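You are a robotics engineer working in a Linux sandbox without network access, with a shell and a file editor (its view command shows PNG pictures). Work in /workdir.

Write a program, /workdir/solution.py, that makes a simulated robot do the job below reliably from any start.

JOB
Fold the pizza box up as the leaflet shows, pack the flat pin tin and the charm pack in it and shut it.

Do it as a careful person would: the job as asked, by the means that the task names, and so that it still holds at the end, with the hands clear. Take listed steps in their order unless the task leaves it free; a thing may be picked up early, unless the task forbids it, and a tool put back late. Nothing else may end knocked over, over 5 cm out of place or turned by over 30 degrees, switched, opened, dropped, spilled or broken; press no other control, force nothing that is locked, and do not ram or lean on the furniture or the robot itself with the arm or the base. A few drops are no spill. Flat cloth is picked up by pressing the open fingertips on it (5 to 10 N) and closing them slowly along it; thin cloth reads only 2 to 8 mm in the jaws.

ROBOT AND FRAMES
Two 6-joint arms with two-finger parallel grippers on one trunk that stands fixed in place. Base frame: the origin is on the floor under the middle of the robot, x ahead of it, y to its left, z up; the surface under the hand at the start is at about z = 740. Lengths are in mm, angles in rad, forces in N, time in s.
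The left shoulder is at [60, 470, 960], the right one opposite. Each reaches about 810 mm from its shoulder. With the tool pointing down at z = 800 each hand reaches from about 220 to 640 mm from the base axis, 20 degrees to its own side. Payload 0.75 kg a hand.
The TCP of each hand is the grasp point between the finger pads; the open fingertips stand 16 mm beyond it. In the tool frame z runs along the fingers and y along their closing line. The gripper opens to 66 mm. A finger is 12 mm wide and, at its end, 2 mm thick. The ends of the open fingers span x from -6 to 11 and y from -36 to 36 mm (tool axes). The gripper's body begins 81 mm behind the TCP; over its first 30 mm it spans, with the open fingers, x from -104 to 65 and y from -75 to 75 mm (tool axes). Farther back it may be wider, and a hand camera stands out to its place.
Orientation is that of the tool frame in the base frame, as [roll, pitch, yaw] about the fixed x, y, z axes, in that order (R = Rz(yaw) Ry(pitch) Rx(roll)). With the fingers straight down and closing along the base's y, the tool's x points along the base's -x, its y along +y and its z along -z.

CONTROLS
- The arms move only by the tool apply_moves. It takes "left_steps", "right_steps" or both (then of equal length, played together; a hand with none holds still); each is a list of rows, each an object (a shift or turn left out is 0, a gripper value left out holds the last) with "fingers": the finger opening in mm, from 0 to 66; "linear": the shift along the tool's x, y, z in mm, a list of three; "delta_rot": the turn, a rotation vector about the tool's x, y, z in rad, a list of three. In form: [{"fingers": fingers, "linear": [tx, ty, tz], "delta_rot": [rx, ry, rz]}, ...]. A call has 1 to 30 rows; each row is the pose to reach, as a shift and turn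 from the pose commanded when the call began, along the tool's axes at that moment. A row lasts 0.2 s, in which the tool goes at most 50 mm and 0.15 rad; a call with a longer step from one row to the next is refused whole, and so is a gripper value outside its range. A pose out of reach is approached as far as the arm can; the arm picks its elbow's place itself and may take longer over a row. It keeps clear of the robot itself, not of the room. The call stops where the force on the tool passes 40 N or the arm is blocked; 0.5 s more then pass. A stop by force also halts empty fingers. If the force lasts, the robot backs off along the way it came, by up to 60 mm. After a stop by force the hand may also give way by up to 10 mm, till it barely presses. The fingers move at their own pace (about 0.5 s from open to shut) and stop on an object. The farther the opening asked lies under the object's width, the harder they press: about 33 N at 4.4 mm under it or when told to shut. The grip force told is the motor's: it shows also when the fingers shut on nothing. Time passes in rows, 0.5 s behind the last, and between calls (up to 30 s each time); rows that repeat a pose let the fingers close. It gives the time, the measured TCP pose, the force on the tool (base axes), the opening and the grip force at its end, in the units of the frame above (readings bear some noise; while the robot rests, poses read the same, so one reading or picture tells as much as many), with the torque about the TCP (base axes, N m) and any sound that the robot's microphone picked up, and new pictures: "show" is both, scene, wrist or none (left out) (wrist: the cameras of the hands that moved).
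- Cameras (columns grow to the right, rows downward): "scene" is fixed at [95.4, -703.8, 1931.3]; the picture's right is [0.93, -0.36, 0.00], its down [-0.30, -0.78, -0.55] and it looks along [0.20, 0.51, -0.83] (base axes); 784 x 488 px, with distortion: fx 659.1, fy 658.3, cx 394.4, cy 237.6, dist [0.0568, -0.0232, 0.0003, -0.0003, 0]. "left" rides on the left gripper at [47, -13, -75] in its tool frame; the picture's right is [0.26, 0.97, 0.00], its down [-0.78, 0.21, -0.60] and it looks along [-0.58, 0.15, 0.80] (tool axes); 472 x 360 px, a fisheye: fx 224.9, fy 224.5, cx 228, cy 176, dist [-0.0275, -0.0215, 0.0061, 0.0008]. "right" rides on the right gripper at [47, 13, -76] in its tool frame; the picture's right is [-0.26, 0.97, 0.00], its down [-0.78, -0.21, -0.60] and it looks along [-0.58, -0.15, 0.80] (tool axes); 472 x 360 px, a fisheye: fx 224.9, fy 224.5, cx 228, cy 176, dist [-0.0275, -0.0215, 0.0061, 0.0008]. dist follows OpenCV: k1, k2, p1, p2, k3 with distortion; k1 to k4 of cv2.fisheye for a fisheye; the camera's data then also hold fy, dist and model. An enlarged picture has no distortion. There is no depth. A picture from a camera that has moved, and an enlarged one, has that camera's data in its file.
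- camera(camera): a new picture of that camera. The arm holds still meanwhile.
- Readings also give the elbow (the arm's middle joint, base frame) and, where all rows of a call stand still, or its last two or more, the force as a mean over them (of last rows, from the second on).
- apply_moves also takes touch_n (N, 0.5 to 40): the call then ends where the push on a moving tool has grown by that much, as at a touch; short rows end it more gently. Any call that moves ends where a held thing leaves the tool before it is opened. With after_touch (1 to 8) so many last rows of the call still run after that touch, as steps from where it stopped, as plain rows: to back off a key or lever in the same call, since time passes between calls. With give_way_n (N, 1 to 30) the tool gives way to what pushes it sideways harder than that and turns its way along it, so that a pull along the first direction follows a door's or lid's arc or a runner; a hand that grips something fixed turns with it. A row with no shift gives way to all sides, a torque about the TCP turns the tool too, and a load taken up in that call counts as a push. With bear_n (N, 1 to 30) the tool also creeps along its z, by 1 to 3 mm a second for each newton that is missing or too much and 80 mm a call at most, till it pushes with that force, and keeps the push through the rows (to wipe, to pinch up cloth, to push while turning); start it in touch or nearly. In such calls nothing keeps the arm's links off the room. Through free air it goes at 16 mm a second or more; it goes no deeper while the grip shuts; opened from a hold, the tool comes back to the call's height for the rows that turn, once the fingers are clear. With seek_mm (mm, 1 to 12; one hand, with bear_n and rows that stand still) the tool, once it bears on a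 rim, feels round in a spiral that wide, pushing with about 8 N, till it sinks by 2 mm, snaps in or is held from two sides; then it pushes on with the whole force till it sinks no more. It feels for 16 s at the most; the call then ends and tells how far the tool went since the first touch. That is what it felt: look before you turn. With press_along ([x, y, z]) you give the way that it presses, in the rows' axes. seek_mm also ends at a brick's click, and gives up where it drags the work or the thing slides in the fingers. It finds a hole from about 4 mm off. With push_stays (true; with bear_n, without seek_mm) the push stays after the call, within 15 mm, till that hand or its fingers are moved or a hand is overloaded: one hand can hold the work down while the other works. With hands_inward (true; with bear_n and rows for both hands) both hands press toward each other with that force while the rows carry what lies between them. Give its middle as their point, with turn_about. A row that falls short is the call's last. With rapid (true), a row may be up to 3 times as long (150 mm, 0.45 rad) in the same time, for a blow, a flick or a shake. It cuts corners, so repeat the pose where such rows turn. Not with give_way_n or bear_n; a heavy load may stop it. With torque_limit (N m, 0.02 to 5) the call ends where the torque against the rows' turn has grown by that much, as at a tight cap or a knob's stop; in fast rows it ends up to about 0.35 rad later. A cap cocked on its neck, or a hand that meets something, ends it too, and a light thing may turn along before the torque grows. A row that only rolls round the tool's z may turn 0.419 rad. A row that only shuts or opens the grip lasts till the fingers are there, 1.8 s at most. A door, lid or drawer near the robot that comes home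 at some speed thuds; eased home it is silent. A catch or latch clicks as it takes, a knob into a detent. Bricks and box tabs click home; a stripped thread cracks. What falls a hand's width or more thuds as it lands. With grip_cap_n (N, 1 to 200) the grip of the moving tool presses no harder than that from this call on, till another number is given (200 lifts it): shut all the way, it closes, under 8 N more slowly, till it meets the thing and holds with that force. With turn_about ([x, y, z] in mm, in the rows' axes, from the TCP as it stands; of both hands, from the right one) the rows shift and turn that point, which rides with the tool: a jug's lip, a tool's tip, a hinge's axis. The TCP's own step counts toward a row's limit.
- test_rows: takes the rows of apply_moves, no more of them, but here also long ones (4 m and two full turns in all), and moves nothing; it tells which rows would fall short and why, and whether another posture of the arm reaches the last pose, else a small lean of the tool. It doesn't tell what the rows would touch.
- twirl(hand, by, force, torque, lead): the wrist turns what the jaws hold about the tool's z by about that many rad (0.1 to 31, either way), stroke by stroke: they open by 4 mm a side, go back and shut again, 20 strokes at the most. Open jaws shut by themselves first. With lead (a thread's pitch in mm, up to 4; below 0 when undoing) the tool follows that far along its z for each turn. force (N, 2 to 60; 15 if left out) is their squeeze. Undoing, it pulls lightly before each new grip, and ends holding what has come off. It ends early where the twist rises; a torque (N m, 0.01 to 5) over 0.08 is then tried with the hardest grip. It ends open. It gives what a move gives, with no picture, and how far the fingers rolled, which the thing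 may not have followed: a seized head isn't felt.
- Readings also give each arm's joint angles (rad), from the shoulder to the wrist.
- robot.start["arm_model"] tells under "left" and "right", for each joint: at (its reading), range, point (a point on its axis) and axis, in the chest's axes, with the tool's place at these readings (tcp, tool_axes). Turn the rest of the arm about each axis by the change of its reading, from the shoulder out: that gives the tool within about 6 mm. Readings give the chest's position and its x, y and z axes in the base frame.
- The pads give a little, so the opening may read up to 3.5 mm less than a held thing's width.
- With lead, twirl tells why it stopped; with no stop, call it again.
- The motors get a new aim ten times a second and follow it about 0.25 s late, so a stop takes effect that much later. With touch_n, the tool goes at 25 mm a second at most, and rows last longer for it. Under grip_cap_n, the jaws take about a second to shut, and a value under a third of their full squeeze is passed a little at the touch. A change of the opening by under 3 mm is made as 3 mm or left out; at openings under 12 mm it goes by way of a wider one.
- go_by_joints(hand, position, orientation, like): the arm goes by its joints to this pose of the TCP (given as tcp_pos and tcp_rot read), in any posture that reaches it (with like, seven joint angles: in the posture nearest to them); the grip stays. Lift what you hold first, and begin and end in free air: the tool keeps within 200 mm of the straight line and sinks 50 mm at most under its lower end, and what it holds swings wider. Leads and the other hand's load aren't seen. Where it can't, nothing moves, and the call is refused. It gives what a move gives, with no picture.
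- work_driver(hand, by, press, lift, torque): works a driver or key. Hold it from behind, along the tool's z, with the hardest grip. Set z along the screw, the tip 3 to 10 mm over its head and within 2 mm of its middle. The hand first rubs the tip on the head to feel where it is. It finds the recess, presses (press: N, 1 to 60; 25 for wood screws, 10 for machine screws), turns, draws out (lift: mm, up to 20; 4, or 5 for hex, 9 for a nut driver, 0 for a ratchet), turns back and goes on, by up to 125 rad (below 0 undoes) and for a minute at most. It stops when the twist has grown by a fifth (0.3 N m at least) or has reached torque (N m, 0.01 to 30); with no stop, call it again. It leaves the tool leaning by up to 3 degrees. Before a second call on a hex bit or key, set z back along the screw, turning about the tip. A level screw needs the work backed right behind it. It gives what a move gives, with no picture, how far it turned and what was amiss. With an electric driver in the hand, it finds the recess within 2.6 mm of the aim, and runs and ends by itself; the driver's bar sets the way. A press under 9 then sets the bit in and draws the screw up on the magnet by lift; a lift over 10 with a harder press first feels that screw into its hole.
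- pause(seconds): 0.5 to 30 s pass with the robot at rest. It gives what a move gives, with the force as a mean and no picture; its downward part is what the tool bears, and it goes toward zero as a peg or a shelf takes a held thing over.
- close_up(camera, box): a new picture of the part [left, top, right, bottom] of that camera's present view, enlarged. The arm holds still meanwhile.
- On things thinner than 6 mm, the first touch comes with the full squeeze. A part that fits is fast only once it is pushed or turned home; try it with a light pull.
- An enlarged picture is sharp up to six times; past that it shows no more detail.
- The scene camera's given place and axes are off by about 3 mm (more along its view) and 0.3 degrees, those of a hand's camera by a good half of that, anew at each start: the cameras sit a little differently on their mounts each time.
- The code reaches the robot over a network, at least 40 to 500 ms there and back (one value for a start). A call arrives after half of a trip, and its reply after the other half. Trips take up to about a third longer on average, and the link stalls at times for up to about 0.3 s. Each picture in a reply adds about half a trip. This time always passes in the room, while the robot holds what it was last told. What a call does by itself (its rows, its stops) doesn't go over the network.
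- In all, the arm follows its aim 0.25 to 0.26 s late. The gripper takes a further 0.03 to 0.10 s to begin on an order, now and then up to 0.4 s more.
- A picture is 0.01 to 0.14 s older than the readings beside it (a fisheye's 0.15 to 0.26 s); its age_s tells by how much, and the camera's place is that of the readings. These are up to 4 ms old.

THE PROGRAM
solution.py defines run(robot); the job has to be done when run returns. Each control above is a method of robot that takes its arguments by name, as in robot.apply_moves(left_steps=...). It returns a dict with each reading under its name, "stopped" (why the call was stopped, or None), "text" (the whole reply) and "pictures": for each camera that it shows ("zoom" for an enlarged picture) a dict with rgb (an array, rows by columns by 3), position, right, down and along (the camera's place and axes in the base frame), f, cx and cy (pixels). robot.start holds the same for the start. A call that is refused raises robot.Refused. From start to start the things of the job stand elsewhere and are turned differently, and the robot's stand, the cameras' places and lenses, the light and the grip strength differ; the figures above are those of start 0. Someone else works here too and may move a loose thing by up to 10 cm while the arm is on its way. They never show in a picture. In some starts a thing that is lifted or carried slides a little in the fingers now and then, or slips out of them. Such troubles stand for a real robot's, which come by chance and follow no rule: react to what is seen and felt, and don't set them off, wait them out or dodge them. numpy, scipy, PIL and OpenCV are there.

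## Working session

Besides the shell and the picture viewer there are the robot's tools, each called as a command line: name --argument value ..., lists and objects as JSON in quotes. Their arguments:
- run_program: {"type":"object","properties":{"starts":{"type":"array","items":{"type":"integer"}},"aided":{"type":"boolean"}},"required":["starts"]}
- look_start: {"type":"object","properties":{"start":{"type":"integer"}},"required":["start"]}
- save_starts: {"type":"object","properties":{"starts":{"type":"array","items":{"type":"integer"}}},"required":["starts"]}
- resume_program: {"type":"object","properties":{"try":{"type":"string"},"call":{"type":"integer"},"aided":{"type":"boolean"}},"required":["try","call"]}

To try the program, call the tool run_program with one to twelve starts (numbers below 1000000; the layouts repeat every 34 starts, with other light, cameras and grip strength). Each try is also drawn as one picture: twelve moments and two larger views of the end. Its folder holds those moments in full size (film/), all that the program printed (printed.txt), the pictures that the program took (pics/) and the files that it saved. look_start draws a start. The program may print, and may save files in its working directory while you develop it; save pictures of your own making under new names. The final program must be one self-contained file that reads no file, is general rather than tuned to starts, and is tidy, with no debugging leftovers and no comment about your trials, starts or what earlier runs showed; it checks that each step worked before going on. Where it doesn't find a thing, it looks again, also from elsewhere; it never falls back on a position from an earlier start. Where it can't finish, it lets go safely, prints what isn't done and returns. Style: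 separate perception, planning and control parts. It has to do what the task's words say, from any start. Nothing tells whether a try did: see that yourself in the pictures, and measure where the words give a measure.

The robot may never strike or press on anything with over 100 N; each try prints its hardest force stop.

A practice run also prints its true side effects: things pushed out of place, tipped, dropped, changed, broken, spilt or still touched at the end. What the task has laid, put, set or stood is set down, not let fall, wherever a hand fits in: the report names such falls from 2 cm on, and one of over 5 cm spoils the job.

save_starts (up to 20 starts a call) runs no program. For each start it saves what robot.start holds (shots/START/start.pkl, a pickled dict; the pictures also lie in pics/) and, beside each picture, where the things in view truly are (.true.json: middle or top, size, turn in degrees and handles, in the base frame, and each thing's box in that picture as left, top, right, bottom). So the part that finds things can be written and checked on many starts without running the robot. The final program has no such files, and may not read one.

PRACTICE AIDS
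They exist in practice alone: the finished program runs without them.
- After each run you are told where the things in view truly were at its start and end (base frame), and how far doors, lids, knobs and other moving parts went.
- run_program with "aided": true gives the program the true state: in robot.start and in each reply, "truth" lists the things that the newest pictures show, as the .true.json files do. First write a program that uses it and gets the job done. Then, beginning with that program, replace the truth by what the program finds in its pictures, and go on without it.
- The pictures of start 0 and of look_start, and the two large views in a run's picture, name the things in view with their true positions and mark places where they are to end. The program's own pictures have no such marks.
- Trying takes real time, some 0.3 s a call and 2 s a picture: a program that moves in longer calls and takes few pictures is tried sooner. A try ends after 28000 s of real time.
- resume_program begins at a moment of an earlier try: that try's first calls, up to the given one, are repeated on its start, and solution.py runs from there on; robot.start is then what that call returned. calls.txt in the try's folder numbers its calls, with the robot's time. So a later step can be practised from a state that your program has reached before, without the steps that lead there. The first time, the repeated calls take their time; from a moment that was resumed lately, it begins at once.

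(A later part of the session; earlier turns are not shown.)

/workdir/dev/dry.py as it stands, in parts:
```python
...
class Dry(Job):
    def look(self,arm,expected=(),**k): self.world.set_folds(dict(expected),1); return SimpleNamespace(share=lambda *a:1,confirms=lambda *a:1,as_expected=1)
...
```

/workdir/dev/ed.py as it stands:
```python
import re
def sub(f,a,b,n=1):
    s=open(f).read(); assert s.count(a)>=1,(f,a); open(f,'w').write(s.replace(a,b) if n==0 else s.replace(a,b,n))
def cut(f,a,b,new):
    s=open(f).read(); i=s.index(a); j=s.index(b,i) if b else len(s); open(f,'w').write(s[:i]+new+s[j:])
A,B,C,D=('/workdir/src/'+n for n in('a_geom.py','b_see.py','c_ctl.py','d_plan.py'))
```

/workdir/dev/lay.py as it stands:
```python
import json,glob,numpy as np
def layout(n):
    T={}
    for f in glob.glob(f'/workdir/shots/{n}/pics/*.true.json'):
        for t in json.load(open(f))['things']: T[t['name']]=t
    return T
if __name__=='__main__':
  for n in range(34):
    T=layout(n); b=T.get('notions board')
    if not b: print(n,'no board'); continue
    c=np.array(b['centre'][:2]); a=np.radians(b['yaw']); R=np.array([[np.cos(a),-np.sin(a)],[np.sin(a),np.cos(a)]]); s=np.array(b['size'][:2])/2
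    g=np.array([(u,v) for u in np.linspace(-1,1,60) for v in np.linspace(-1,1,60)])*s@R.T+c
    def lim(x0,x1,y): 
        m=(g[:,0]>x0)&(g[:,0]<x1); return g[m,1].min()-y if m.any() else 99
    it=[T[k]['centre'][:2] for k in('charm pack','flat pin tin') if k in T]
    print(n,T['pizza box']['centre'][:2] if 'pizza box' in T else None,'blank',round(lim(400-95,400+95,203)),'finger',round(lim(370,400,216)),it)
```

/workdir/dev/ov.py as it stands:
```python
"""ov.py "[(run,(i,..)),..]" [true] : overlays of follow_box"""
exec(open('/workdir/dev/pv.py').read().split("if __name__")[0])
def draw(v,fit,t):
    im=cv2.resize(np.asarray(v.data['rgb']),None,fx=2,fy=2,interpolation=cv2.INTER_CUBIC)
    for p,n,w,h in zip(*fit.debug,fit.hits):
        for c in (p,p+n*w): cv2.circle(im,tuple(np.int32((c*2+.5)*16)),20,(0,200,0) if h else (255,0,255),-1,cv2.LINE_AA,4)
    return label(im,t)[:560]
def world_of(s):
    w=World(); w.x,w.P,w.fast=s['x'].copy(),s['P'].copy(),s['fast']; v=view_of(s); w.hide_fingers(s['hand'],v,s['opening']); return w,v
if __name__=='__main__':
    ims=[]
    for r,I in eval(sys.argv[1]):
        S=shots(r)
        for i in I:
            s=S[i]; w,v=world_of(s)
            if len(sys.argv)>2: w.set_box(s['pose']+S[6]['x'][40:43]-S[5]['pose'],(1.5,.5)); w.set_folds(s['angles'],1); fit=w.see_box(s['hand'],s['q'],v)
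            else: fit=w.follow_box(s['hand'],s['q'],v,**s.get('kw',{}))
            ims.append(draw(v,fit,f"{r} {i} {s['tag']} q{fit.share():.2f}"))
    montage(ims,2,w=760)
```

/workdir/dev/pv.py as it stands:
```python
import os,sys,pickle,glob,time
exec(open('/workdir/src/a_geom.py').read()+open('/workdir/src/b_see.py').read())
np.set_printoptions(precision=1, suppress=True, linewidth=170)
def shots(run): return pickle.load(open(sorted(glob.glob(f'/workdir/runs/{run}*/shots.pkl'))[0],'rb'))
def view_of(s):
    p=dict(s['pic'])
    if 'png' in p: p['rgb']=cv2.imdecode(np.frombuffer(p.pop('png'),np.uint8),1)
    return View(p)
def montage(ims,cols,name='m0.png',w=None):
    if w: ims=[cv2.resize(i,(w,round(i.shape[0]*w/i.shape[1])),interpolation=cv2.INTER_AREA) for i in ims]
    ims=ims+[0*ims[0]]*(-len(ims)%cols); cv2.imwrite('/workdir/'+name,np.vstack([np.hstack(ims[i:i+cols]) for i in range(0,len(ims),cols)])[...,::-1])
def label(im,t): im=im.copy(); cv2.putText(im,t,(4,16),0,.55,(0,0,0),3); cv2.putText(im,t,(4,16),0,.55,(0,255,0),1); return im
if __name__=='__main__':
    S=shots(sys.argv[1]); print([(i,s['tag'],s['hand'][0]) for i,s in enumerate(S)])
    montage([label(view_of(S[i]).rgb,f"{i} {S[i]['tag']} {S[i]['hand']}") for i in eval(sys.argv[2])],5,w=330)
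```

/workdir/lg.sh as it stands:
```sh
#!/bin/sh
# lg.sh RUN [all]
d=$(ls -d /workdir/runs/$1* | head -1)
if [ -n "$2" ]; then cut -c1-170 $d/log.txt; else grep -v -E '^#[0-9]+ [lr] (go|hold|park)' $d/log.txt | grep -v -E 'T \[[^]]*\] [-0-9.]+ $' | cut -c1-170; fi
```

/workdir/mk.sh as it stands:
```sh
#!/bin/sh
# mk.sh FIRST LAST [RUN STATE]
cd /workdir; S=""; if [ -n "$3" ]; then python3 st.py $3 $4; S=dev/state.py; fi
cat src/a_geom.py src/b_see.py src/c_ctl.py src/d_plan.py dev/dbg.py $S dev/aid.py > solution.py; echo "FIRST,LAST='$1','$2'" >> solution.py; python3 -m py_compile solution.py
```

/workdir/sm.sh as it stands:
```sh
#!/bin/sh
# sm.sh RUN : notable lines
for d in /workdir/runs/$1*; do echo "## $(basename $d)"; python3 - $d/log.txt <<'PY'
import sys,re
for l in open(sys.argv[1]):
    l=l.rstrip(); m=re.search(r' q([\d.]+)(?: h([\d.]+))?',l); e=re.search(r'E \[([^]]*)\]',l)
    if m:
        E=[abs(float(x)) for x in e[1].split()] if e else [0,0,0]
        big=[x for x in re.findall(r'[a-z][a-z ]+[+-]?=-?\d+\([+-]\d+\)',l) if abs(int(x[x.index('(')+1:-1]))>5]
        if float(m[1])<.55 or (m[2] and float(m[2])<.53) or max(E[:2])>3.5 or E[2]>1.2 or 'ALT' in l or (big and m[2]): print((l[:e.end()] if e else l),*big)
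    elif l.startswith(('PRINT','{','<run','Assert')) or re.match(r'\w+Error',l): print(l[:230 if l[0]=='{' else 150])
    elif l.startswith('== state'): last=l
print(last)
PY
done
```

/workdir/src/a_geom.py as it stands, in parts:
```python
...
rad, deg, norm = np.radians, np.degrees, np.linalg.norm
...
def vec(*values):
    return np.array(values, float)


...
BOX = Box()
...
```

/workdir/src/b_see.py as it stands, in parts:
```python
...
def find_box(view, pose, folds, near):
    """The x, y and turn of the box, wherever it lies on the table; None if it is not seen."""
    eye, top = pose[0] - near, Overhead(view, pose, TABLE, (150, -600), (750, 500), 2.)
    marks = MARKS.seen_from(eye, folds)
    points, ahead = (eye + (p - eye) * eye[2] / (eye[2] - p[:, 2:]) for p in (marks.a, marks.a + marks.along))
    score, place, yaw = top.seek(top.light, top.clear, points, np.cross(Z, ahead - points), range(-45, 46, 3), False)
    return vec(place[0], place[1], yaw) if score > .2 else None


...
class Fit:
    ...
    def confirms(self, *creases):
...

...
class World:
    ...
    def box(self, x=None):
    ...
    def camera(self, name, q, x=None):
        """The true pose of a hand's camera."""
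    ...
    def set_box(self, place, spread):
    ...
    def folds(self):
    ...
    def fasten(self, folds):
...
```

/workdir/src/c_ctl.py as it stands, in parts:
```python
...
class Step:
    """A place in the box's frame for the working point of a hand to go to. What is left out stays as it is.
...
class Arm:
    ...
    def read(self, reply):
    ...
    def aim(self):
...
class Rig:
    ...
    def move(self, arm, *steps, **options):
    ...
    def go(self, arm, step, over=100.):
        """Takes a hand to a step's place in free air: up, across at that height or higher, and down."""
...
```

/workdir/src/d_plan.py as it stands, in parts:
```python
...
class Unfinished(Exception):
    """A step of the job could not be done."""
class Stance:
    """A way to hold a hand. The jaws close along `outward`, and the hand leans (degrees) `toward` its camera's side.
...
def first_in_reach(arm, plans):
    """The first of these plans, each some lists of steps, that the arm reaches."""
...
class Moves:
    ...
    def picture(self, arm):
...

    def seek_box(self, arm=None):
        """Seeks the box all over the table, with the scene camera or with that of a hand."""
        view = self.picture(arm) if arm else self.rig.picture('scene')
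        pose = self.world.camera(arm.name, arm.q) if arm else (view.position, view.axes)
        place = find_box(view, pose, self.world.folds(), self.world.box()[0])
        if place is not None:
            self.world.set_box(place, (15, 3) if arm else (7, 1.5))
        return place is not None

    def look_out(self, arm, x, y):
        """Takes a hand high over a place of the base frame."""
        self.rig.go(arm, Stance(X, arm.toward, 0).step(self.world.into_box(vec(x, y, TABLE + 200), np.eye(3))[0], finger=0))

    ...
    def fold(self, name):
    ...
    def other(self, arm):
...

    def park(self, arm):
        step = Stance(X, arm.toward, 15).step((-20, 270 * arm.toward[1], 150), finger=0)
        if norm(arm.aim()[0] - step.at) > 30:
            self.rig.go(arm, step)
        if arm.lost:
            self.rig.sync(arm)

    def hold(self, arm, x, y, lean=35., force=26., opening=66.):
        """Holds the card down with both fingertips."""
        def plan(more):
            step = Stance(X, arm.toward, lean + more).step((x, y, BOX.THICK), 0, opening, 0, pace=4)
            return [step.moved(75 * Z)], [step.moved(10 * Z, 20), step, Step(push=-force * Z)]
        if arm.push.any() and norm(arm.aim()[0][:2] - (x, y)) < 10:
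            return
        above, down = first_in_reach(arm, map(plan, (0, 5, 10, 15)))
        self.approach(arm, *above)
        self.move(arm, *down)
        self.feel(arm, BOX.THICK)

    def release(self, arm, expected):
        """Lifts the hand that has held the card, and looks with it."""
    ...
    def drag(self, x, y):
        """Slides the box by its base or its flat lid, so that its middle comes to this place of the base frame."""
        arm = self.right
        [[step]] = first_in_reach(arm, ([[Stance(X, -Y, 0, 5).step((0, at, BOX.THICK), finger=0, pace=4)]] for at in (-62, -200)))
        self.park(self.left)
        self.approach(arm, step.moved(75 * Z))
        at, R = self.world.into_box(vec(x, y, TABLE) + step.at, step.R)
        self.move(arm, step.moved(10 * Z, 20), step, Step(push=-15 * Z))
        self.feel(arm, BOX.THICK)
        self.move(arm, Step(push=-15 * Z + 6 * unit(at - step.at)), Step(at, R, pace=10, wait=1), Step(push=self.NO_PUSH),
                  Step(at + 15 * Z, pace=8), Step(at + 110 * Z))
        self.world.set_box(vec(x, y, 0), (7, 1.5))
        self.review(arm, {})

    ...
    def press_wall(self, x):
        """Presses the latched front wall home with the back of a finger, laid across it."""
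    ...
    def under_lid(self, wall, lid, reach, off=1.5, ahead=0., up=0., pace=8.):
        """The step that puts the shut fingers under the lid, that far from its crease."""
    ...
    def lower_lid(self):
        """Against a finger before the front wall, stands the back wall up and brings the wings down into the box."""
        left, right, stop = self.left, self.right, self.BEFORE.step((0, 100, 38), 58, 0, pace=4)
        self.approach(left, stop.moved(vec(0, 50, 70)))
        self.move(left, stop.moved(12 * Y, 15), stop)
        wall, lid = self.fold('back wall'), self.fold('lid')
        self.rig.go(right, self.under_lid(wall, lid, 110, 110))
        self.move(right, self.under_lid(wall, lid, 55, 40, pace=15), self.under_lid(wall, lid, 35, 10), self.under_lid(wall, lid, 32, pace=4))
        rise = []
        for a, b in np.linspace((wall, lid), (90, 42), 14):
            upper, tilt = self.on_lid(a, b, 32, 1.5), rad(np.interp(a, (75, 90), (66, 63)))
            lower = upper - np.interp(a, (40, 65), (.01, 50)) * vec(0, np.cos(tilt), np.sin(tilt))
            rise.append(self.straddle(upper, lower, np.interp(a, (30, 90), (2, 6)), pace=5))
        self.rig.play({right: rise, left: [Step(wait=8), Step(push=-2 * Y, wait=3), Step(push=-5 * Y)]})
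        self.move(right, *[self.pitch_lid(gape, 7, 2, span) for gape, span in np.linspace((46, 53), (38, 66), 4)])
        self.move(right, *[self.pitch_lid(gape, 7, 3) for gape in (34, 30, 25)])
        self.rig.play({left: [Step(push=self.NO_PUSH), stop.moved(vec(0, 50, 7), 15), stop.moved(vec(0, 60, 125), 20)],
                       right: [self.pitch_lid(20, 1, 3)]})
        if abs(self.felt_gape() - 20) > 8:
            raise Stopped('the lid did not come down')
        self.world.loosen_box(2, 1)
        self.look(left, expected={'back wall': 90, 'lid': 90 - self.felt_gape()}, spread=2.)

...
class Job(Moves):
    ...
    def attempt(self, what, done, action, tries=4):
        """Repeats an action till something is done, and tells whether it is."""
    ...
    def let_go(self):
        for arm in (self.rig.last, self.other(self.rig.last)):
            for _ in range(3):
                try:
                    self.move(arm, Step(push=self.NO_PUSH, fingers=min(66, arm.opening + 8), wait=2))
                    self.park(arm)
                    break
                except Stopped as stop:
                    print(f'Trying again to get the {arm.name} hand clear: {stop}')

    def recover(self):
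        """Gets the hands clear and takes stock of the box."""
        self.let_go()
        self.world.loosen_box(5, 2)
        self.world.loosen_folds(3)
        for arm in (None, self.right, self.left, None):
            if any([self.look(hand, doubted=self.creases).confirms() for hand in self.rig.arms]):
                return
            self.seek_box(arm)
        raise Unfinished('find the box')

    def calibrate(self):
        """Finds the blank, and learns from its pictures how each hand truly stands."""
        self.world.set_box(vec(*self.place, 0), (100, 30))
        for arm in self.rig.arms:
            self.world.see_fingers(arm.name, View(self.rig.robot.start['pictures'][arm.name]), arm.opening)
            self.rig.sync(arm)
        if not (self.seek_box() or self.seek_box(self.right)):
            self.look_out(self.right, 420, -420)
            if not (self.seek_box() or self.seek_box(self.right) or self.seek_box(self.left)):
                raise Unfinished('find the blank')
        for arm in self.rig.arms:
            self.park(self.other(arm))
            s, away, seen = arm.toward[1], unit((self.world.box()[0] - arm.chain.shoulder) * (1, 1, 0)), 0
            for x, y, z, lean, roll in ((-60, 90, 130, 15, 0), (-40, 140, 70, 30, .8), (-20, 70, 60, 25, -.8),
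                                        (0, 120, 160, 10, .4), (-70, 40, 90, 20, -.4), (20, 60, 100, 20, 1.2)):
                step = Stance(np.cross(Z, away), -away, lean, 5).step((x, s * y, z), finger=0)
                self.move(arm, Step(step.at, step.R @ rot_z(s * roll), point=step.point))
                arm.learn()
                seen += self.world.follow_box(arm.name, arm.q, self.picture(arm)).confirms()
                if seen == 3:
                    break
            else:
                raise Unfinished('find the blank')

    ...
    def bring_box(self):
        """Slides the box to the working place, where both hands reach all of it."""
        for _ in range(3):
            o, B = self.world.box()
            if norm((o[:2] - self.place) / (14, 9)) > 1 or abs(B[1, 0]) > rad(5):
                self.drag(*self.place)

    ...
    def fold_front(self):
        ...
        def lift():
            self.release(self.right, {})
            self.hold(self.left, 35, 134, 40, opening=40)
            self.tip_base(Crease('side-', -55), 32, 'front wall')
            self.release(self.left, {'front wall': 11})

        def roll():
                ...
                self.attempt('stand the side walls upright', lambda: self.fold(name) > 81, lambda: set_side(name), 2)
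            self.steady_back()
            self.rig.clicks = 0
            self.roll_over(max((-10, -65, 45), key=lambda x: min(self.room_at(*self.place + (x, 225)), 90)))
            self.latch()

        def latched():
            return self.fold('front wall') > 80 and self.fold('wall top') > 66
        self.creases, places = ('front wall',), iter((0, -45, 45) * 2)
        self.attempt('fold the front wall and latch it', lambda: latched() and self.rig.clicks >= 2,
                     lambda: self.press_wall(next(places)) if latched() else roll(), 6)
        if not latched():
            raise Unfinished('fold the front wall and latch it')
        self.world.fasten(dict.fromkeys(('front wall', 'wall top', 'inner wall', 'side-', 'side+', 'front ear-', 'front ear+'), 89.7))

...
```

```bash
cd /workdir && ./sm.sh 094
```

```text
## 094_start10
  #157 S34 lift l n278 q0.64 h0.43 T [ 397. -106.] -2.6 E [ 0.2  1.3 -0.3] side-=84(-8)
  #160 S35 lift l n414 q0.59 h0.65 T [ 397. -106.] -2.6 E [ 1.4 -0.3 -0.5] side-=84(-8)
  #198 S42 latch l n424 q0.62 h0.96 T [ 393. -105.] -1.7 E [ 1.6  1.9 -0.6] front ear-=90(-6)
  #205 S44 press_wall l n343 q0.73 h1.00 T [ 393. -105.] -1.7 E [ 0.7  0.7 -0.5] front ear-=90(-6)
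  #285 S59 raise_lid l n325 q0.74 h0.78 T [406. -78.] -1.7 E [ 1.4 32.   0.1] back wall=62(-43)
PRINT Trying again to shut the lid: stopped in row 9 (right hand): the force on the tool passed its limit at 40 N (the readings are from after the sto
PRINT Trying again to shut the lid: stopped in row 11 (right hand): the force on the tool passed its limit at 42 N (the readings are from after the st
  #343 S72 drag r n242 q0.25 T [459. 238.] 4.3 E [ -23.6 -263.4   -6.8] back wall=8(+17) lid=11(+6) flap=78(-18)
PRINT Trying again to shut the lid: the box is not where it was
  #348 S73 recover l n259 q0.26 h0.34 ALT T [459. 239.] 4.4 E [ -23.4 -263.7   -6.9] back wall=13(+13) lid=11(+6)
  #350 S74 recover r n138 q0.14 h0.26 T [459. 239.] 4.4 E [ -23.4 -263.7   -6.9] back wall=13(+13) lid=11(+6)
  #353 S75 recover l n348 q0.30 h0.32 T [459. 239.] 4.4 E [-197.5  -98.4   -1.5] back wall=13(+13) lid=11(+6)
  #355 S76 recover r n49 q0.00 h0.00 T [459. 239.] 4.4 E [-197.5  -98.4   -1.5] back wall=13(+13) lid=11(+6)
  #359 S78 recover l n323 q0.31 h0.38 T [459. 239.] 4.4 E [-149.5 -180.4    1.5] back wall=13(+13) lid=11(+6)
  #361 S79 recover r n58 q0.00 h0.00 T [459. 239.] 4.4 E [-149.5 -180.4    1.5] back wall=13(+13) lid=11(+6)
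  #365 S81 recover l n215 q0.56 h1.00 ALT T [459. 239.] 4.4 E [ 132.8 -638.1    0.6] back wall=13(-14) lid=11(+29)
  #367 S82 recover r n185 q0.20 h0.00 T [459. 239.] 4.4 E [ 132.8 -638.1    0.6] back wall=13(-14) lid=11(+29)
  #371 S83 drag r n242 q0.21 T [459. 238.] 4.3 E [ 132.6 -637.9    0.7] back wall=13(-14) lid=11(+29)
PRINT Trying again to shut the lid: the box is not where it was
  #377 S84 recover l n313 q0.29 h0.55 ALT T [459. 238.] 4.3 E [ 132.6 -637.9    0.7] back wall=13(-14) lid=11(+29)
  #379 S85 recover r n170 q0.23 h0.24 ALT T [459. 238.] 4.3 E [ 132.6 -637.9    0.7] back wall=13(-14) lid=11(+29)
  #382 S86 recover l n203 q0.25 h0.44 ALT T [459. 238.] 4.3 E [ 132.6 -637.9    0.7] back wall=13(-14) lid=11(+29)
<run_path>.Stopped: the box is not where it was
AssertionError: lost
== state pack_things at call 307 clock 635.9
## 094_start11
  #7 S0 calibrate l n343 q0.82 T [390. -91.] 0.0 E [-1.4 -5.1  0. ]
  #10 S1 calibrate l n365 q0.85 T [390. -91.] 0.0 E [-2.4 -4.8  0.7]
  #13 S2 calibrate l n258 q0.88 T [390. -91.] 0.0 E [-2.9 -5.   0.2]
  #65 S14 sweep r n250 q0.74 h0.80 T [ 398. -101.] -3.3 E [2.4 3.8 0.1]
  #73 S16 tip_base r n171 q0.66 T [ 399. -103.] -3.1 E [ 0.6  3.8 -0.3]
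  #153 S33 lift l n272 q0.78 h0.52 ALT T [ 402. -100.] -1.8 E [ 0.  -0.2 -0.6]
  #156 S34 lift l n413 q0.66 h0.65 T [ 402. -100.] -1.8 E [ 0.3  0.5 -0.3] side-=86(-6)
  #194 S42 drag r n280 q0.45 T [400. -96.] 0.4 E [ 1.7  0.9 -0.5]
  #222 S47 twist r n404 q0.72 h0.45 T [407. -49.] 0.8 E [ 2.1  1.4 -0.4]
{'side-': 90, 'side+': 90, 'front ear-': 90, 'front ear+': 90, 'back ear-': 85, 'back ear+': 89, 'front wall': 89, 'wall top': 90, 'inner wall': 90, 'back wall': 90, 'lid': 92, 'wing-': 94, 'wing+': 93, 'flap': 87}
== state finish at call 334 clock 831.3
## 094_start13
  #154 S33 lift l n268 q0.77 h0.50 ALT T [ 402. -103.] 0.2 E [ 0.9 -0.3 -0.7]
  #157 S34 lift l n396 q0.58 h0.73 T [ 402. -103.] 0.2 E [ 0.5  0.2 -0.5] side-=84(-7)
  #192 S41 latch l n411 q0.73 h0.89 T [ 400. -100.] 1.3 E [ 1.7 -0.5 -0.7] front ear-=90(-7)
  #207 S45 lift_edge r n163 q0.50 T [405. -50.] 1.9 E [ 0.6  1.3 -0.5]
  #215 S46 lift r n445 q0.64 h0.51 T [405. -50.] 2.0 E [ 1.2 -0.5 -0.7]
  #218 S47 lift r n475 q0.64 h0.52 T [405. -50.] 2.0 E [ 1.5 -0.4 -0.6]
{'side-': 90, 'side+': 90, 'front ear-': 90, 'front ear+': 90, 'back ear-': 84, 'back ear+': 86, 'front wall': 89, 'wall top': 90, 'inner wall': 90, 'back wall': 88, 'lid': 93, 'wing-': 92, 'wing+': 97, 'flap': 87}
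== state finish at call 334 clock 703.4
## 094_start6
  #157 S34 lift l n272 q0.70 h0.75 T [ 402. -107.] -2.0 E [ 0.2 -1.2 -0.2] side-=84(-7)
  #231 S49 twist r n423 q0.65 h0.52 ALT T [407. -51.] -0.3 E [-0.5  1.1  0. ] wing-=59(-24)
  #279 S59 sweep r n464 q0.65 h0.30 T [410. -48.] 0.2 E [0.  1.1 0.7]
  #285 S61 hold l n278 q0.95 T [410. -49.] 0.1 E [-0.2  3.7  0. ]
  #289 S62 raise_lid r n354 q0.63 T [410. -46.] 0.0 E [ 1.4  6.  -0.5]
  #298 S63 raise_lid l n317 q0.79 h0.81 T [410. -45.] 0.1 E [-0.5  4.3 -0.1]
  #307 S65 pack l n426 q0.72 T [408. -44.] 0.7 E [0.3 5.1 0.1]
  #318 S68 pack l n398 q0.80 T [409. -44.] 0.5 E [-1.2  5.  -0.1]
  #351 S73 tuck_flap l n274 q0.82 h1.00 T [408. -40.] 0.1 E [0.2 1.3 0.3] back ear-=89(-6)
{'side-': 90, 'side+': 90, 'front ear-': 90, 'front ear+': 90, 'back ear-': 83, 'back ear+': 86, 'front wall': 90, 'wall top': 90, 'inner wall': 90, 'back wall': 89, 'lid': 92, 'wing-': 93, 'wing+': 95, 'flap': 87}
== state finish at call 358 clock 695.3
```

```bash
cd /workdir && ./lg.sh 094_start10 all | sed -n '/===== fold_back/,/PRINT/p' | cut -c1-200; for s in 11 13; do ./lg.sh 094_start$s | sed -n '/roll_over l/,/state fold_front/p'; done; python3 dev/ov.py "[('094_start10',(58,59))]" true
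```

```text
===== fold_back
#270 l go [-0. 42. 78.] err [1.6 0.5 0.7] F [-1.  0.  4.] o 43.8
  #272 S57 hold l n274 q0.61 T [406. -51.] -1.2 E [ 1.2  1.3 -0.5] 
#273 l hold [-0. 42.  3.] err [ 1.  -0.6  0.3] F [-3.  3. 18.] o 43.8
#274 r go [   0. -396.  100.] err [-0.6 -0.7 -1. ] F [ 3. -1.  3.] o 0.0
  #276 S58 raise_lid r n324 q0.55 T [406. -47.] -1.2 E [ 1.  -1.6 -0.5] 
#277 r raise_lid [   0. -322.    3.] err [-0.5  2.1 -0.1] F [  9.  -3. -10.] o 0.0
#279 r raise_lid [   0. -211.  127.] err [ 1.2 -1.9  0.2] F [ 8. -2. -8.] o 0.0
#281 r raise_lid [   0. -104.   79.] err [2.2 0.4 0.5] F [-3. -4. -6.] o 0.0
#282 r raise_lid [   0. -319.   81.] err [ 0.5 -0.6  0.3] F [-3.  2. -7.] o 0.0
#283 l release [ 1. 42. 93.] err [ 0.5 -0.2  0.6] F [-1. -0. -7.] o 43.8
  #285 S59 raise_lid l n325 q0.74 h0.78 T [406. -78.] -1.7 E [ 1.4 32.   0.1] back wall=62(-43) lid=14(+1)
== state fold_back at call 285 clock 589.8
===== pack_things
#286 l go [-103.  243.   86.] err [ 0.5 -0.6  0.7] F [ 2. -2.  4.] o 65.6
  #288 S60 things [0.92, 0.92] [('flat pin tin', [312.0, 196.0, 762.0], [5.5, -2.0], -1), ('charm pack', [336.0, 289.0, 762.0], [4.5, 0.0], -2)]
#289 l pack [-102.  241.    4.] err [ 2.9 -1.6  6.9] F [-9. 10. 21.] o 65.6
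#290 l pack [-102.  241.   12.] err [ 0.9  1.4 -0.2] F [ 2. -2. -2.] o 47.4
#291 l pack [-38.   0.   6.] err [-0.3  0.5  0. ] F [-3.  4.  6.] o 47.4
#292 l pack [ -0.  45. 125.] err [-0.3 -0.4  2.1] F [ 5. -6. -4.] o 65.9
  #294 S61 pack l n423 q0.70 T [405. -47.] -0.9 E [ 0.9  2.2 -0.4] back wall=20(-1)
  #296 S62 things [0.98, 0.46] [('flat pin tin', [370.0, -38.0, 762.0], [2.5, 4.0], -1)]
#297 l go [-76. 334.  86.] err [ 0.2 -0.1  0.4] F [ 0. -2.  5.] o 65.9
  #299 S63 things [0.45, 0.95] [('charm pack', [338.0, 288.0, 762.0], [6.0, -1.5], -2)]
#300 l pack [-75. 333.   4.] err [ 3.7 -2.5  6.6] F [-9.  7. 20.] o 65.9
#301 l pack [-75. 333.  12.] err [ 0.4 -1.7 -0.3] F [ 5. -3. -1.] o 55.0
#302 l pack [33.  0.  6.] err [-1.3  0.6  0.4] F [-13.  15.   6.] o 55.0
#303 l pack [ -0.  45. 125.] err [ 0.6 -1.7  1.5] F [ 11. -13.  -1.] o 65.0
  #305 S64 pack l n426 q0.78 T [405. -47.] -1.0 E [ 2.2  0.7 -0.4] 
  #307 S65 things [0.98, 0.92] [('flat pin tin', [371.0, -40.0, 762.0], [3.0, 2.5], -1), ('charm pack', [440.0, -46.0, 762.0], [2.0, -0.5], -2)]
== state pack_things at call 307 clock 635.9
===== shut
#308 l go [ -0. 150. 108.] err [-0.4 -0.9  0.8] F [10. -5. -6.] o 0.6
  #310 S66 lower_lid l n318 q0.75 T [405. -47.] -1.0 E [ 1.1  1.2 -0.6] 
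#311 l lower_lid [ -0. 100.  38.] err [-1.3  1.8 -2.4] F [-8.  6.  6.] o 0.6
#312 r go [   0. -296.    3.] err [ 0.6 -0.1  2.1] F [-9.  1.  7.] o 0.0
  !#313 stopped in row 9 (right hand): the force on the tool passed its limit  |  row 9 (right hand): the force on the tool passed its limit at 40 N (the readings are fro
#313 r lower_lid [  15. -217.   31.] err [0. 0. 0.] F [ 4. -3.  1.] o 0.0
PRINT Trying again to shut the lid: stopped in row 9 (right hand): the force on the tool passed its limit at 40 N (the readings are from after the stop); the commanded po
  #180 S40 roll_over l n257 q0.66 T [401. -96.] -0.6 E [-0.2 -1.8  0.1] 
#182 l roll_over [-10.  93.  93.] err [-0.7  0.3 -0.2] F [-8. 10.  4.] o 22.8
#183 l roll_over [-10.  78.  50.] err [-15.2   0.1 -20.5] F [-8.  3. 11.] o 43.2
#184 l roll_over [-10.  73.  19.] err [-3.3 -2.9  0.6] F [-4. 10.  8.] o 28.9
#186 l latch [-10.  98.  17.] err [-0.8 -1.2 -1.8] F [  7. -17.  -4.] o 8.2
  !#187  | heard: click, click
#188 l latch [-10. 108.  77.] err [1.6 1.3 0.6] F [-0.  0. -7.] o 30.3
  #191 S41 latch l n411 q0.75 h0.96 T [400. -96.] 0.4 E [ 1.8  1.  -0.4] side-=90(+0) side+=89(+0) front wall=90(-1) wall top=79(-1) inner wall=100(+1)
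== state fold_front at call 191 clock 427.9
  #181 S40 roll_over l n250 q0.66 T [ 402. -101.] 0.7 E [ 0.1 -1.3 -0.2] 
#183 l roll_over [-10.  93.  93.] err [1.7 1.8 1.3] F [-8. 11.  4.] o 22.3
#184 l roll_over [-10.  78.  50.] err [-0.3  1.1 -2.3] F [-6.  9. 19.] o 43.5
#185 l roll_over [-10.  72.  19.] err [ 0.9 -3.7  8.2] F [-1.  4. 10.] o 30.2
#187 l latch [-10.  98.  17.] err [-1.5 -2.6  1. ] F [  8. -19.  -2.] o 8.6
  !#188  | heard: click, click
#189 l latch [-10. 108.  77.] err [-1.   0.4  0.4] F [ 0.  0. -7.] o 30.2
  #192 S41 latch l n411 q0.73 h0.89 T [ 400. -100.] 1.3 E [ 1.7 -0.5 -0.7] side-=90(-0) side+=90(-0) front ear-=90(-7) front wall=90(-1) wall top=80(-1) inner wall=100(+2
== state fold_front at call 192 clock 355.8
```

View /workdir/runs/094_start10/film.png

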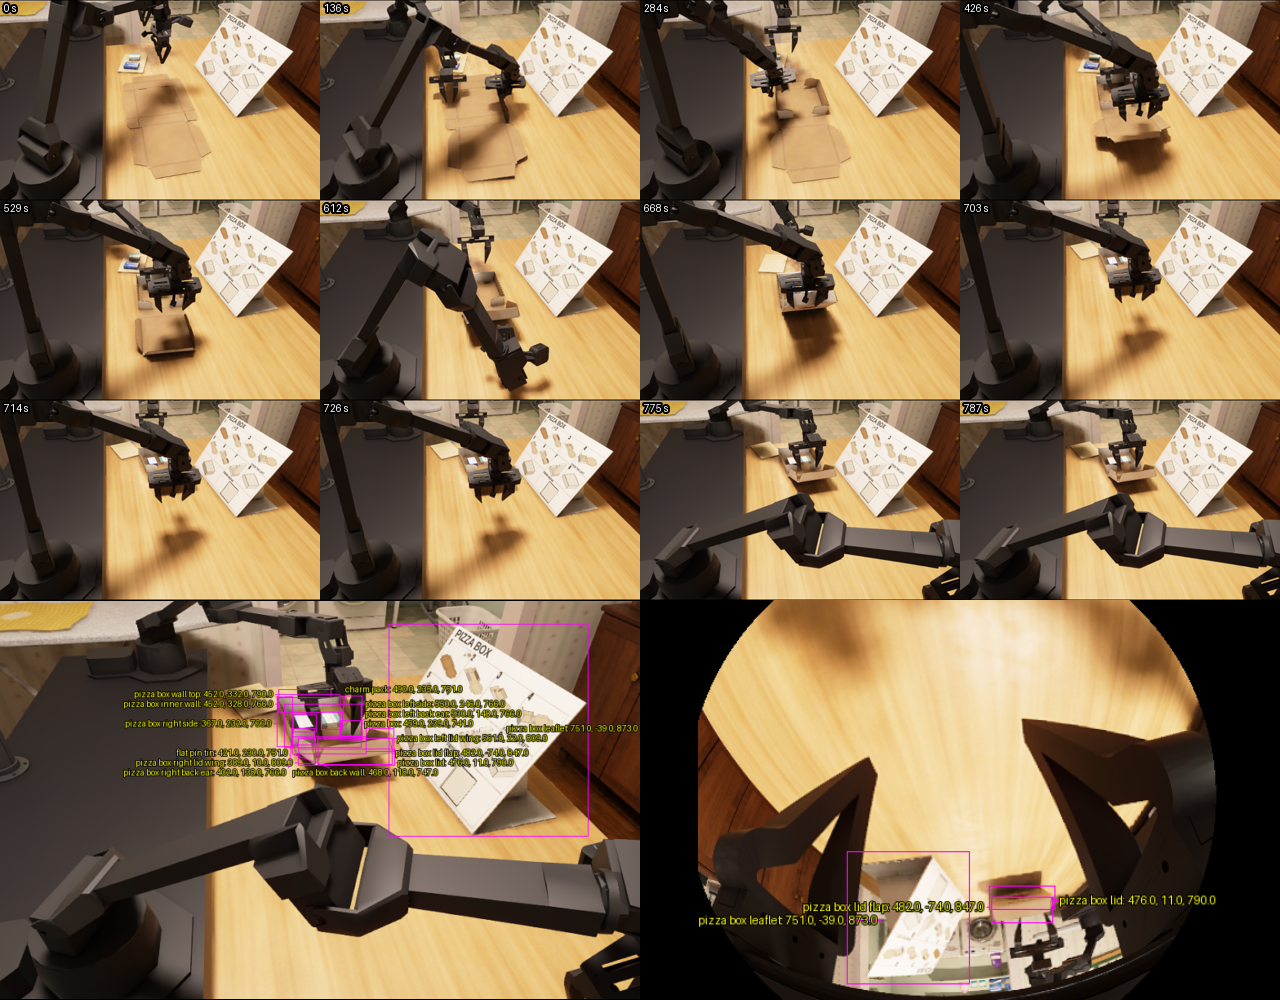

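```bash
cd /workdir && ./lg.sh 094_start10 all | sed -n '/#313 r lower/,/#343/p' | cut -c1-170; ./lg.sh 094_start6 | sed -n '/S49 twist/,/S61/p' | grep -v '^#'; python3 dev/ov.py "[('094_start6',(49,50,59,60))]" true
```

```text
#313 r lower_lid [  15. -217.   31.] err [0. 0. 0.] F [ 4. -3.  1.] o 0.0
PRINT Trying again to shut the lid: stopped in row 9 (right hand): the force on the tool passed its limit at 40 N (the readings are from after the stop); the commanded po
#314 r let_go [  15. -217.   31.] err [ 0.7 -0.1  0.3] F [-5. -4.  4.] o 8.0
#315 r go [ -20. -270.  150.] err [ 1.   0.3 -0.1] F [13.  3. -1.] o 65.9
#317 l let_go [  9. 113.  33.] err [-0.3 -0.  -1.5] F [-8.  7.  6.] o 9.3
#318 l go [-20. 270. 150.] err [ 0.6 -1.7  1.4] F [12. -7. -1.] o 65.6
  #321 S67 recover l n537 q0.68 h0.54 T [409. -38.] -1.9 E [ 0.9  0.6 -0.6] back wall=25(+2) lid=21(-3)
  #323 S68 recover r n112 q0.63 h0.82 T [409. -38.] -1.9 E [-0.8  3.5 -0.8] 
#324 l go [ -0. 150. 108.] err [-0.3  1.5 -1.4] F [2. 0. 4.] o 0.0
  #326 S69 lower_lid l n336 q0.72 T [409. -38.] -1.9 E [ 0.   2.1 -0.6] 
#327 l lower_lid [ -0. 100.  38.] err [-1.5  0.7 -3.3] F [-7.  7.  5.] o 0.0
#328 r go [   0. -297.   25.] err [ 2.4 -0.9 -0.2] F [-8. -0.  6.] o 0.0
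  !#329 stopped in row 11 (right hand): the force on the tool passed its limit | row 11 (right hand): the force on the tool passed its limit at 42 N (the readings are fro
#329 r lower_lid [  19. -202.   51.] err [0. 0. 0.] F [5. 0. 1.] o 0.0
PRINT Trying again to shut the lid: stopped in row 11 (right hand): the force on the tool passed its limit at 42 N (the readings are from after the stop); the commanded p
#330 r let_go [  19. -202.   51.] err [ 0.2 -0.6 -0.3] F [-5. -3.  8.] o 8.0
#331 r go [ -20. -270.  150.] err [-0.4 -0.4 -1.6] F [12.  3. -1.] o 65.9
#333 l let_go [ 14. 118.  32.] err [ 0.6 -0.5 -0.3] F [-4.  4.  6.] o 8.0
#334 l go [-20. 270. 150.] err [-0.1 -0.6  1.7] F [11. -6. -1.] o 65.6
  #337 S70 recover l n509 q0.69 h0.64 T [435. -25.] -2.1 E [ 0.1  0.5 -0.5] 
  #339 S71 recover r n235 q0.61 h0.67 T [435. -25.] -2.1 E [ 0.4 -0.3 -0.4] 
#340 l go [-20. 270. 150.] err [-1.7  0.3 -1.2] F [-9.  4.  1.] o 65.6
#341 r go [  0. -62.  78.] err [ 0.3 -5.7 -3.3] F [-10. -11.   2.] o 65.9
  #343 S72 drag r n242 q0.25 T [459. 238.] 4.3 E [ -23.6 -263.4   -6.8] back wall=8(+17) lid=11(+6) flap=78(-18)
  #231 S49 twist r n423 q0.65 h0.52 ALT T [407. -51.] -0.3 E [-0.5  1.1  0. ] lid=21(-0) wing-=59(-24)
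  #234 S50 twist r n470 q0.68 h0.92 T [407. -51.] -0.3 E [-1.5  2.1 -0.2] 
  #243 S51 twist r n420 q0.71 h0.95 T [407. -51.] -0.4 E [-0.8  0.9  0. ] wing+=59(+1)
  #250 S52 twist r n443 q0.68 h0.70 T [406. -51.] -0.5 E [-0.8  1.4  0.2] lid=4(+0) flap=60(-2)
  #253 S53 sweep r n292 q0.63 T [406. -51.] -0.5 E [-1.   1.1  0.1] 
  #258 S54 sweep r n414 q0.77 h0.88 T [403. -52.] -3.1 E [-1.5 -0.3 -0.1] wing+=94(+2)
  #262 S55 drag r n275 q0.69 T [403. -52.] -3.1 E [ 0.2  2.9 -0.3] 
  #266 S56 drag r n288 q0.71 T [406. -47.] -2.4 E [-0.4  2.4 -0.1] 
  #270 S57 hold l n276 q0.90 T [406. -47.] -2.5 E [-0.6  2.2  0. ] 
  #274 S58 sweep r n430 q0.70 T [407. -48.] -2.6 E [-0.7  2.9  0.3] 
  #279 S59 sweep r n464 q0.65 h0.30 T [410. -48.] 0.2 E [0.  1.1 0.7] wing-=92(-1)
  #282 S60 sweep r n518 q0.71 h0.75 T [410. -48.] 0.1 E [-1.6  1.3  0.2] 
== state fold_lid_rim at call 282 clock 531.9
===== fold_back
  #285 S61 hold l n278 q0.95 T [410. -49.] 0.1 E [-0.2  3.7  0. ] 
```

View /workdir/m0.png

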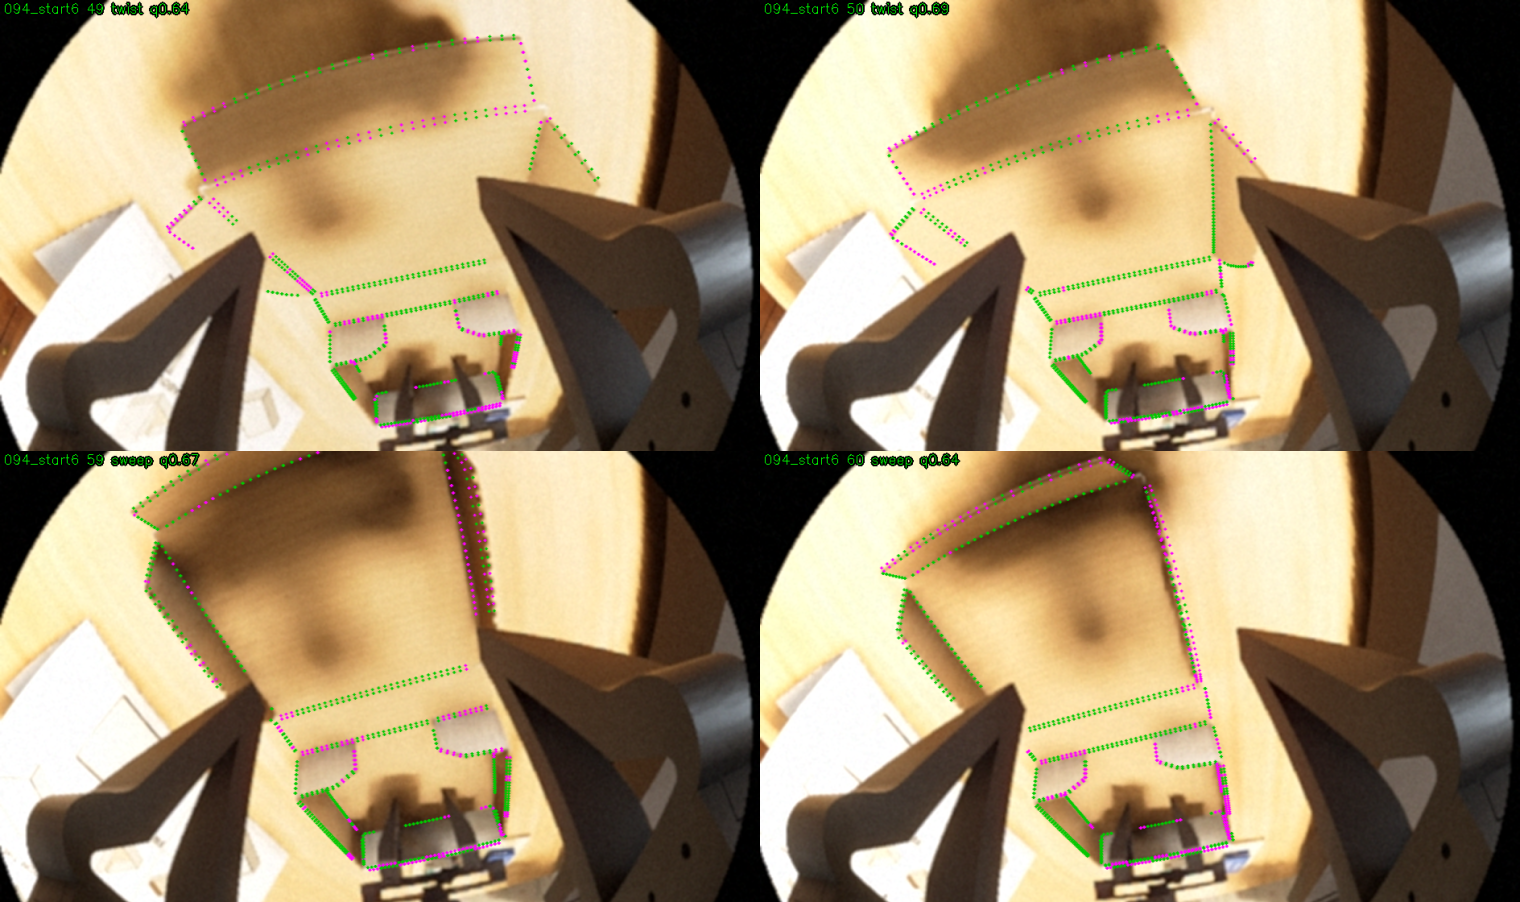

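```bash
cd /workdir && python3 - <<'EOF'
exec(open('dev/ed.py').read())
sub(D,"self.rig.go(right, self.under_lid(wall, lid, 110, 110))\n        self.move(right, self.under_lid(wall, lid, 55, 40, pace=15),","self.rig.go(right, self.BEHIND.step((0, -385, 40), 60, 0))\n        self.move(right, self.under_lid(wall, lid, 55, 40, pace=20),")
sub(D,'''    def park(self, arm):
        step = Stance(X, arm.toward, 15).step((-20, 270 * arm.toward[1], 150), finger=0)
''','''    def lid_is_up(self):
        return self.fold('back wall') + self.fold('lid') > 29

    def park(self, arm):
        y = 270 if arm is self.left else -395 if self.lid_is_up() or arm.aim()[0][1] < -350 else -270
        step = Stance(X, arm.toward, 15).step((-20, y, 150), finger=0)
''')
sub(D,'''        arm = self.right
        [[step]] = first_in_reach(arm, ([[Stance(X, -Y, 0, 5).step((0, at, BOX.THICK), finger=0, pace=4)]] for at in (-62, -200)))
        self.park(self.left)
''','''        arm, ways = (self.left, ((55, 0), (52, 12), (48, 24))) if self.lid_is_up() else (self.right, ((-62, 0), (-200, 0)))
        [[step]] = first_in_reach(arm, ([[Stance(X, arm.toward, lean, 5).step((0, at, BOX.THICK), finger=0, pace=4)]] for at, lean in ways))
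        self.park(self.other(arm))
''')
sub(D,'''            if norm((o[:2] - self.place) / (14, 9)) > 1 or abs(B[1, 0]) > rad(5):
''','''            if max(norm((o[:2] - self.place) / (14, 9)), abs(B[1, 0]) / rad(5)) > (2.5 if self.lid_is_up() else 1):
''')
sub(D,'''                    self.move(arm, Step(push=self.NO_PUSH, fingers=min(66, arm.opening + 8), wait=2))
                    self.park(arm)
''','''                    self.back_out(arm)
                    self.park(arm)
''')
sub(D,'''    def hold(self, arm''','''    def back_out(self, arm):
        """Opens a hand a little and, if it is in under the lid, draws it out."""
        self.move(arm, Step(push=self.NO_PUSH, fingers=min(66, arm.opening + 8), wait=2))
        at, R = arm.aim()
        if arm is self.right and R[1, 2] > .3 and abs(R[0, 0]) > .8:
            self.move(arm, Step(at + vec(0, -25, 6), pace=8), Step(vec(at[0], min(at[1] - 25, -385), at[2] + 15), pace=20))

    def hold(self, arm''')
cut(D,"    def seek_box(self, arm=None):","    def look_out(",'''    def searches(self):
        """Seeks the box all over the table with one camera after the other, and tells each time whether it was seen."""
        for aside in (False, True):
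            if aside:
                self.look_out(self.right, 420, -420)
            for arm in (None, self.right, self.left):
                view = self.picture(arm) if arm else self.rig.picture('scene')
                pose = self.world.camera(arm.name, arm.q) if arm else (view.position, view.axes)
                place = find_box(view, pose, self.world.folds(), self.world.box()[0])
                if place is not None:
                    self.world.set_box(place, (15, 3) if arm else (7, 1.5))
                yield place is not None

''')
cut(D,"        for arm in (None, self.right, self.left, None):","    def calibrate(",'''        if not (self.take_stock() or any(seen and self.take_stock() for seen in self.searches())):
            raise Unfinished('find the box')

    def take_stock(self):
        return any([self.look(arm, doubted=self.creases).confirms() for arm in self.rig.arms])

''')
cut(D,"        if not (self.seek_box() or self.seek_box(self.right)):","        for arm in self.rig.arms:\n            self.park(self.other(arm))",'''        if not any(self.searches()):
            raise Unfinished('find the blank')
''')
sub(B,"return vec(place[0], place[1], yaw) if score > .2 else None","return vec(place[0], place[1], yaw) if score > .2 and norm(place - near) < 260 else None")
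sub(B,'"""The x, y and turn of the box, wherever it lies on the table; None if it is not seen."""','"""The x, y and turn of the box, which lies within an arm\'s reach of a place; None if it is not seen."""')
sub(D,"self.release(self.left, {'front wall': 11})","self.release(self.left, {'front wall': 9, 'side-': 83})")
cut(D,"        self.creases, places = ('front wall',)","        self.world.fasten(",'''        self.creases, places, pressed = ('front wall',), (0, -45, 45) * 2, []

        def press():
            self.press_wall(places[len(pressed)])
            pressed.append(True)
        self.attempt('fold the front wall and latch it', lambda: latched() and pressed and self.rig.clicks >= 2,
                     lambda: press() if latched() else roll(), 6)
        if not latched():
            raise Unfinished('fold the front wall and latch it')
''')
EOF
./mk.sh calibrate finish; python3 dev/dry.py
```

```text
{'rows': 2412.0, ('sweep', 'right'): 0.73, ('stand_back', 'left'): 0.72, ('sweep', 'left'): 0.73}
```

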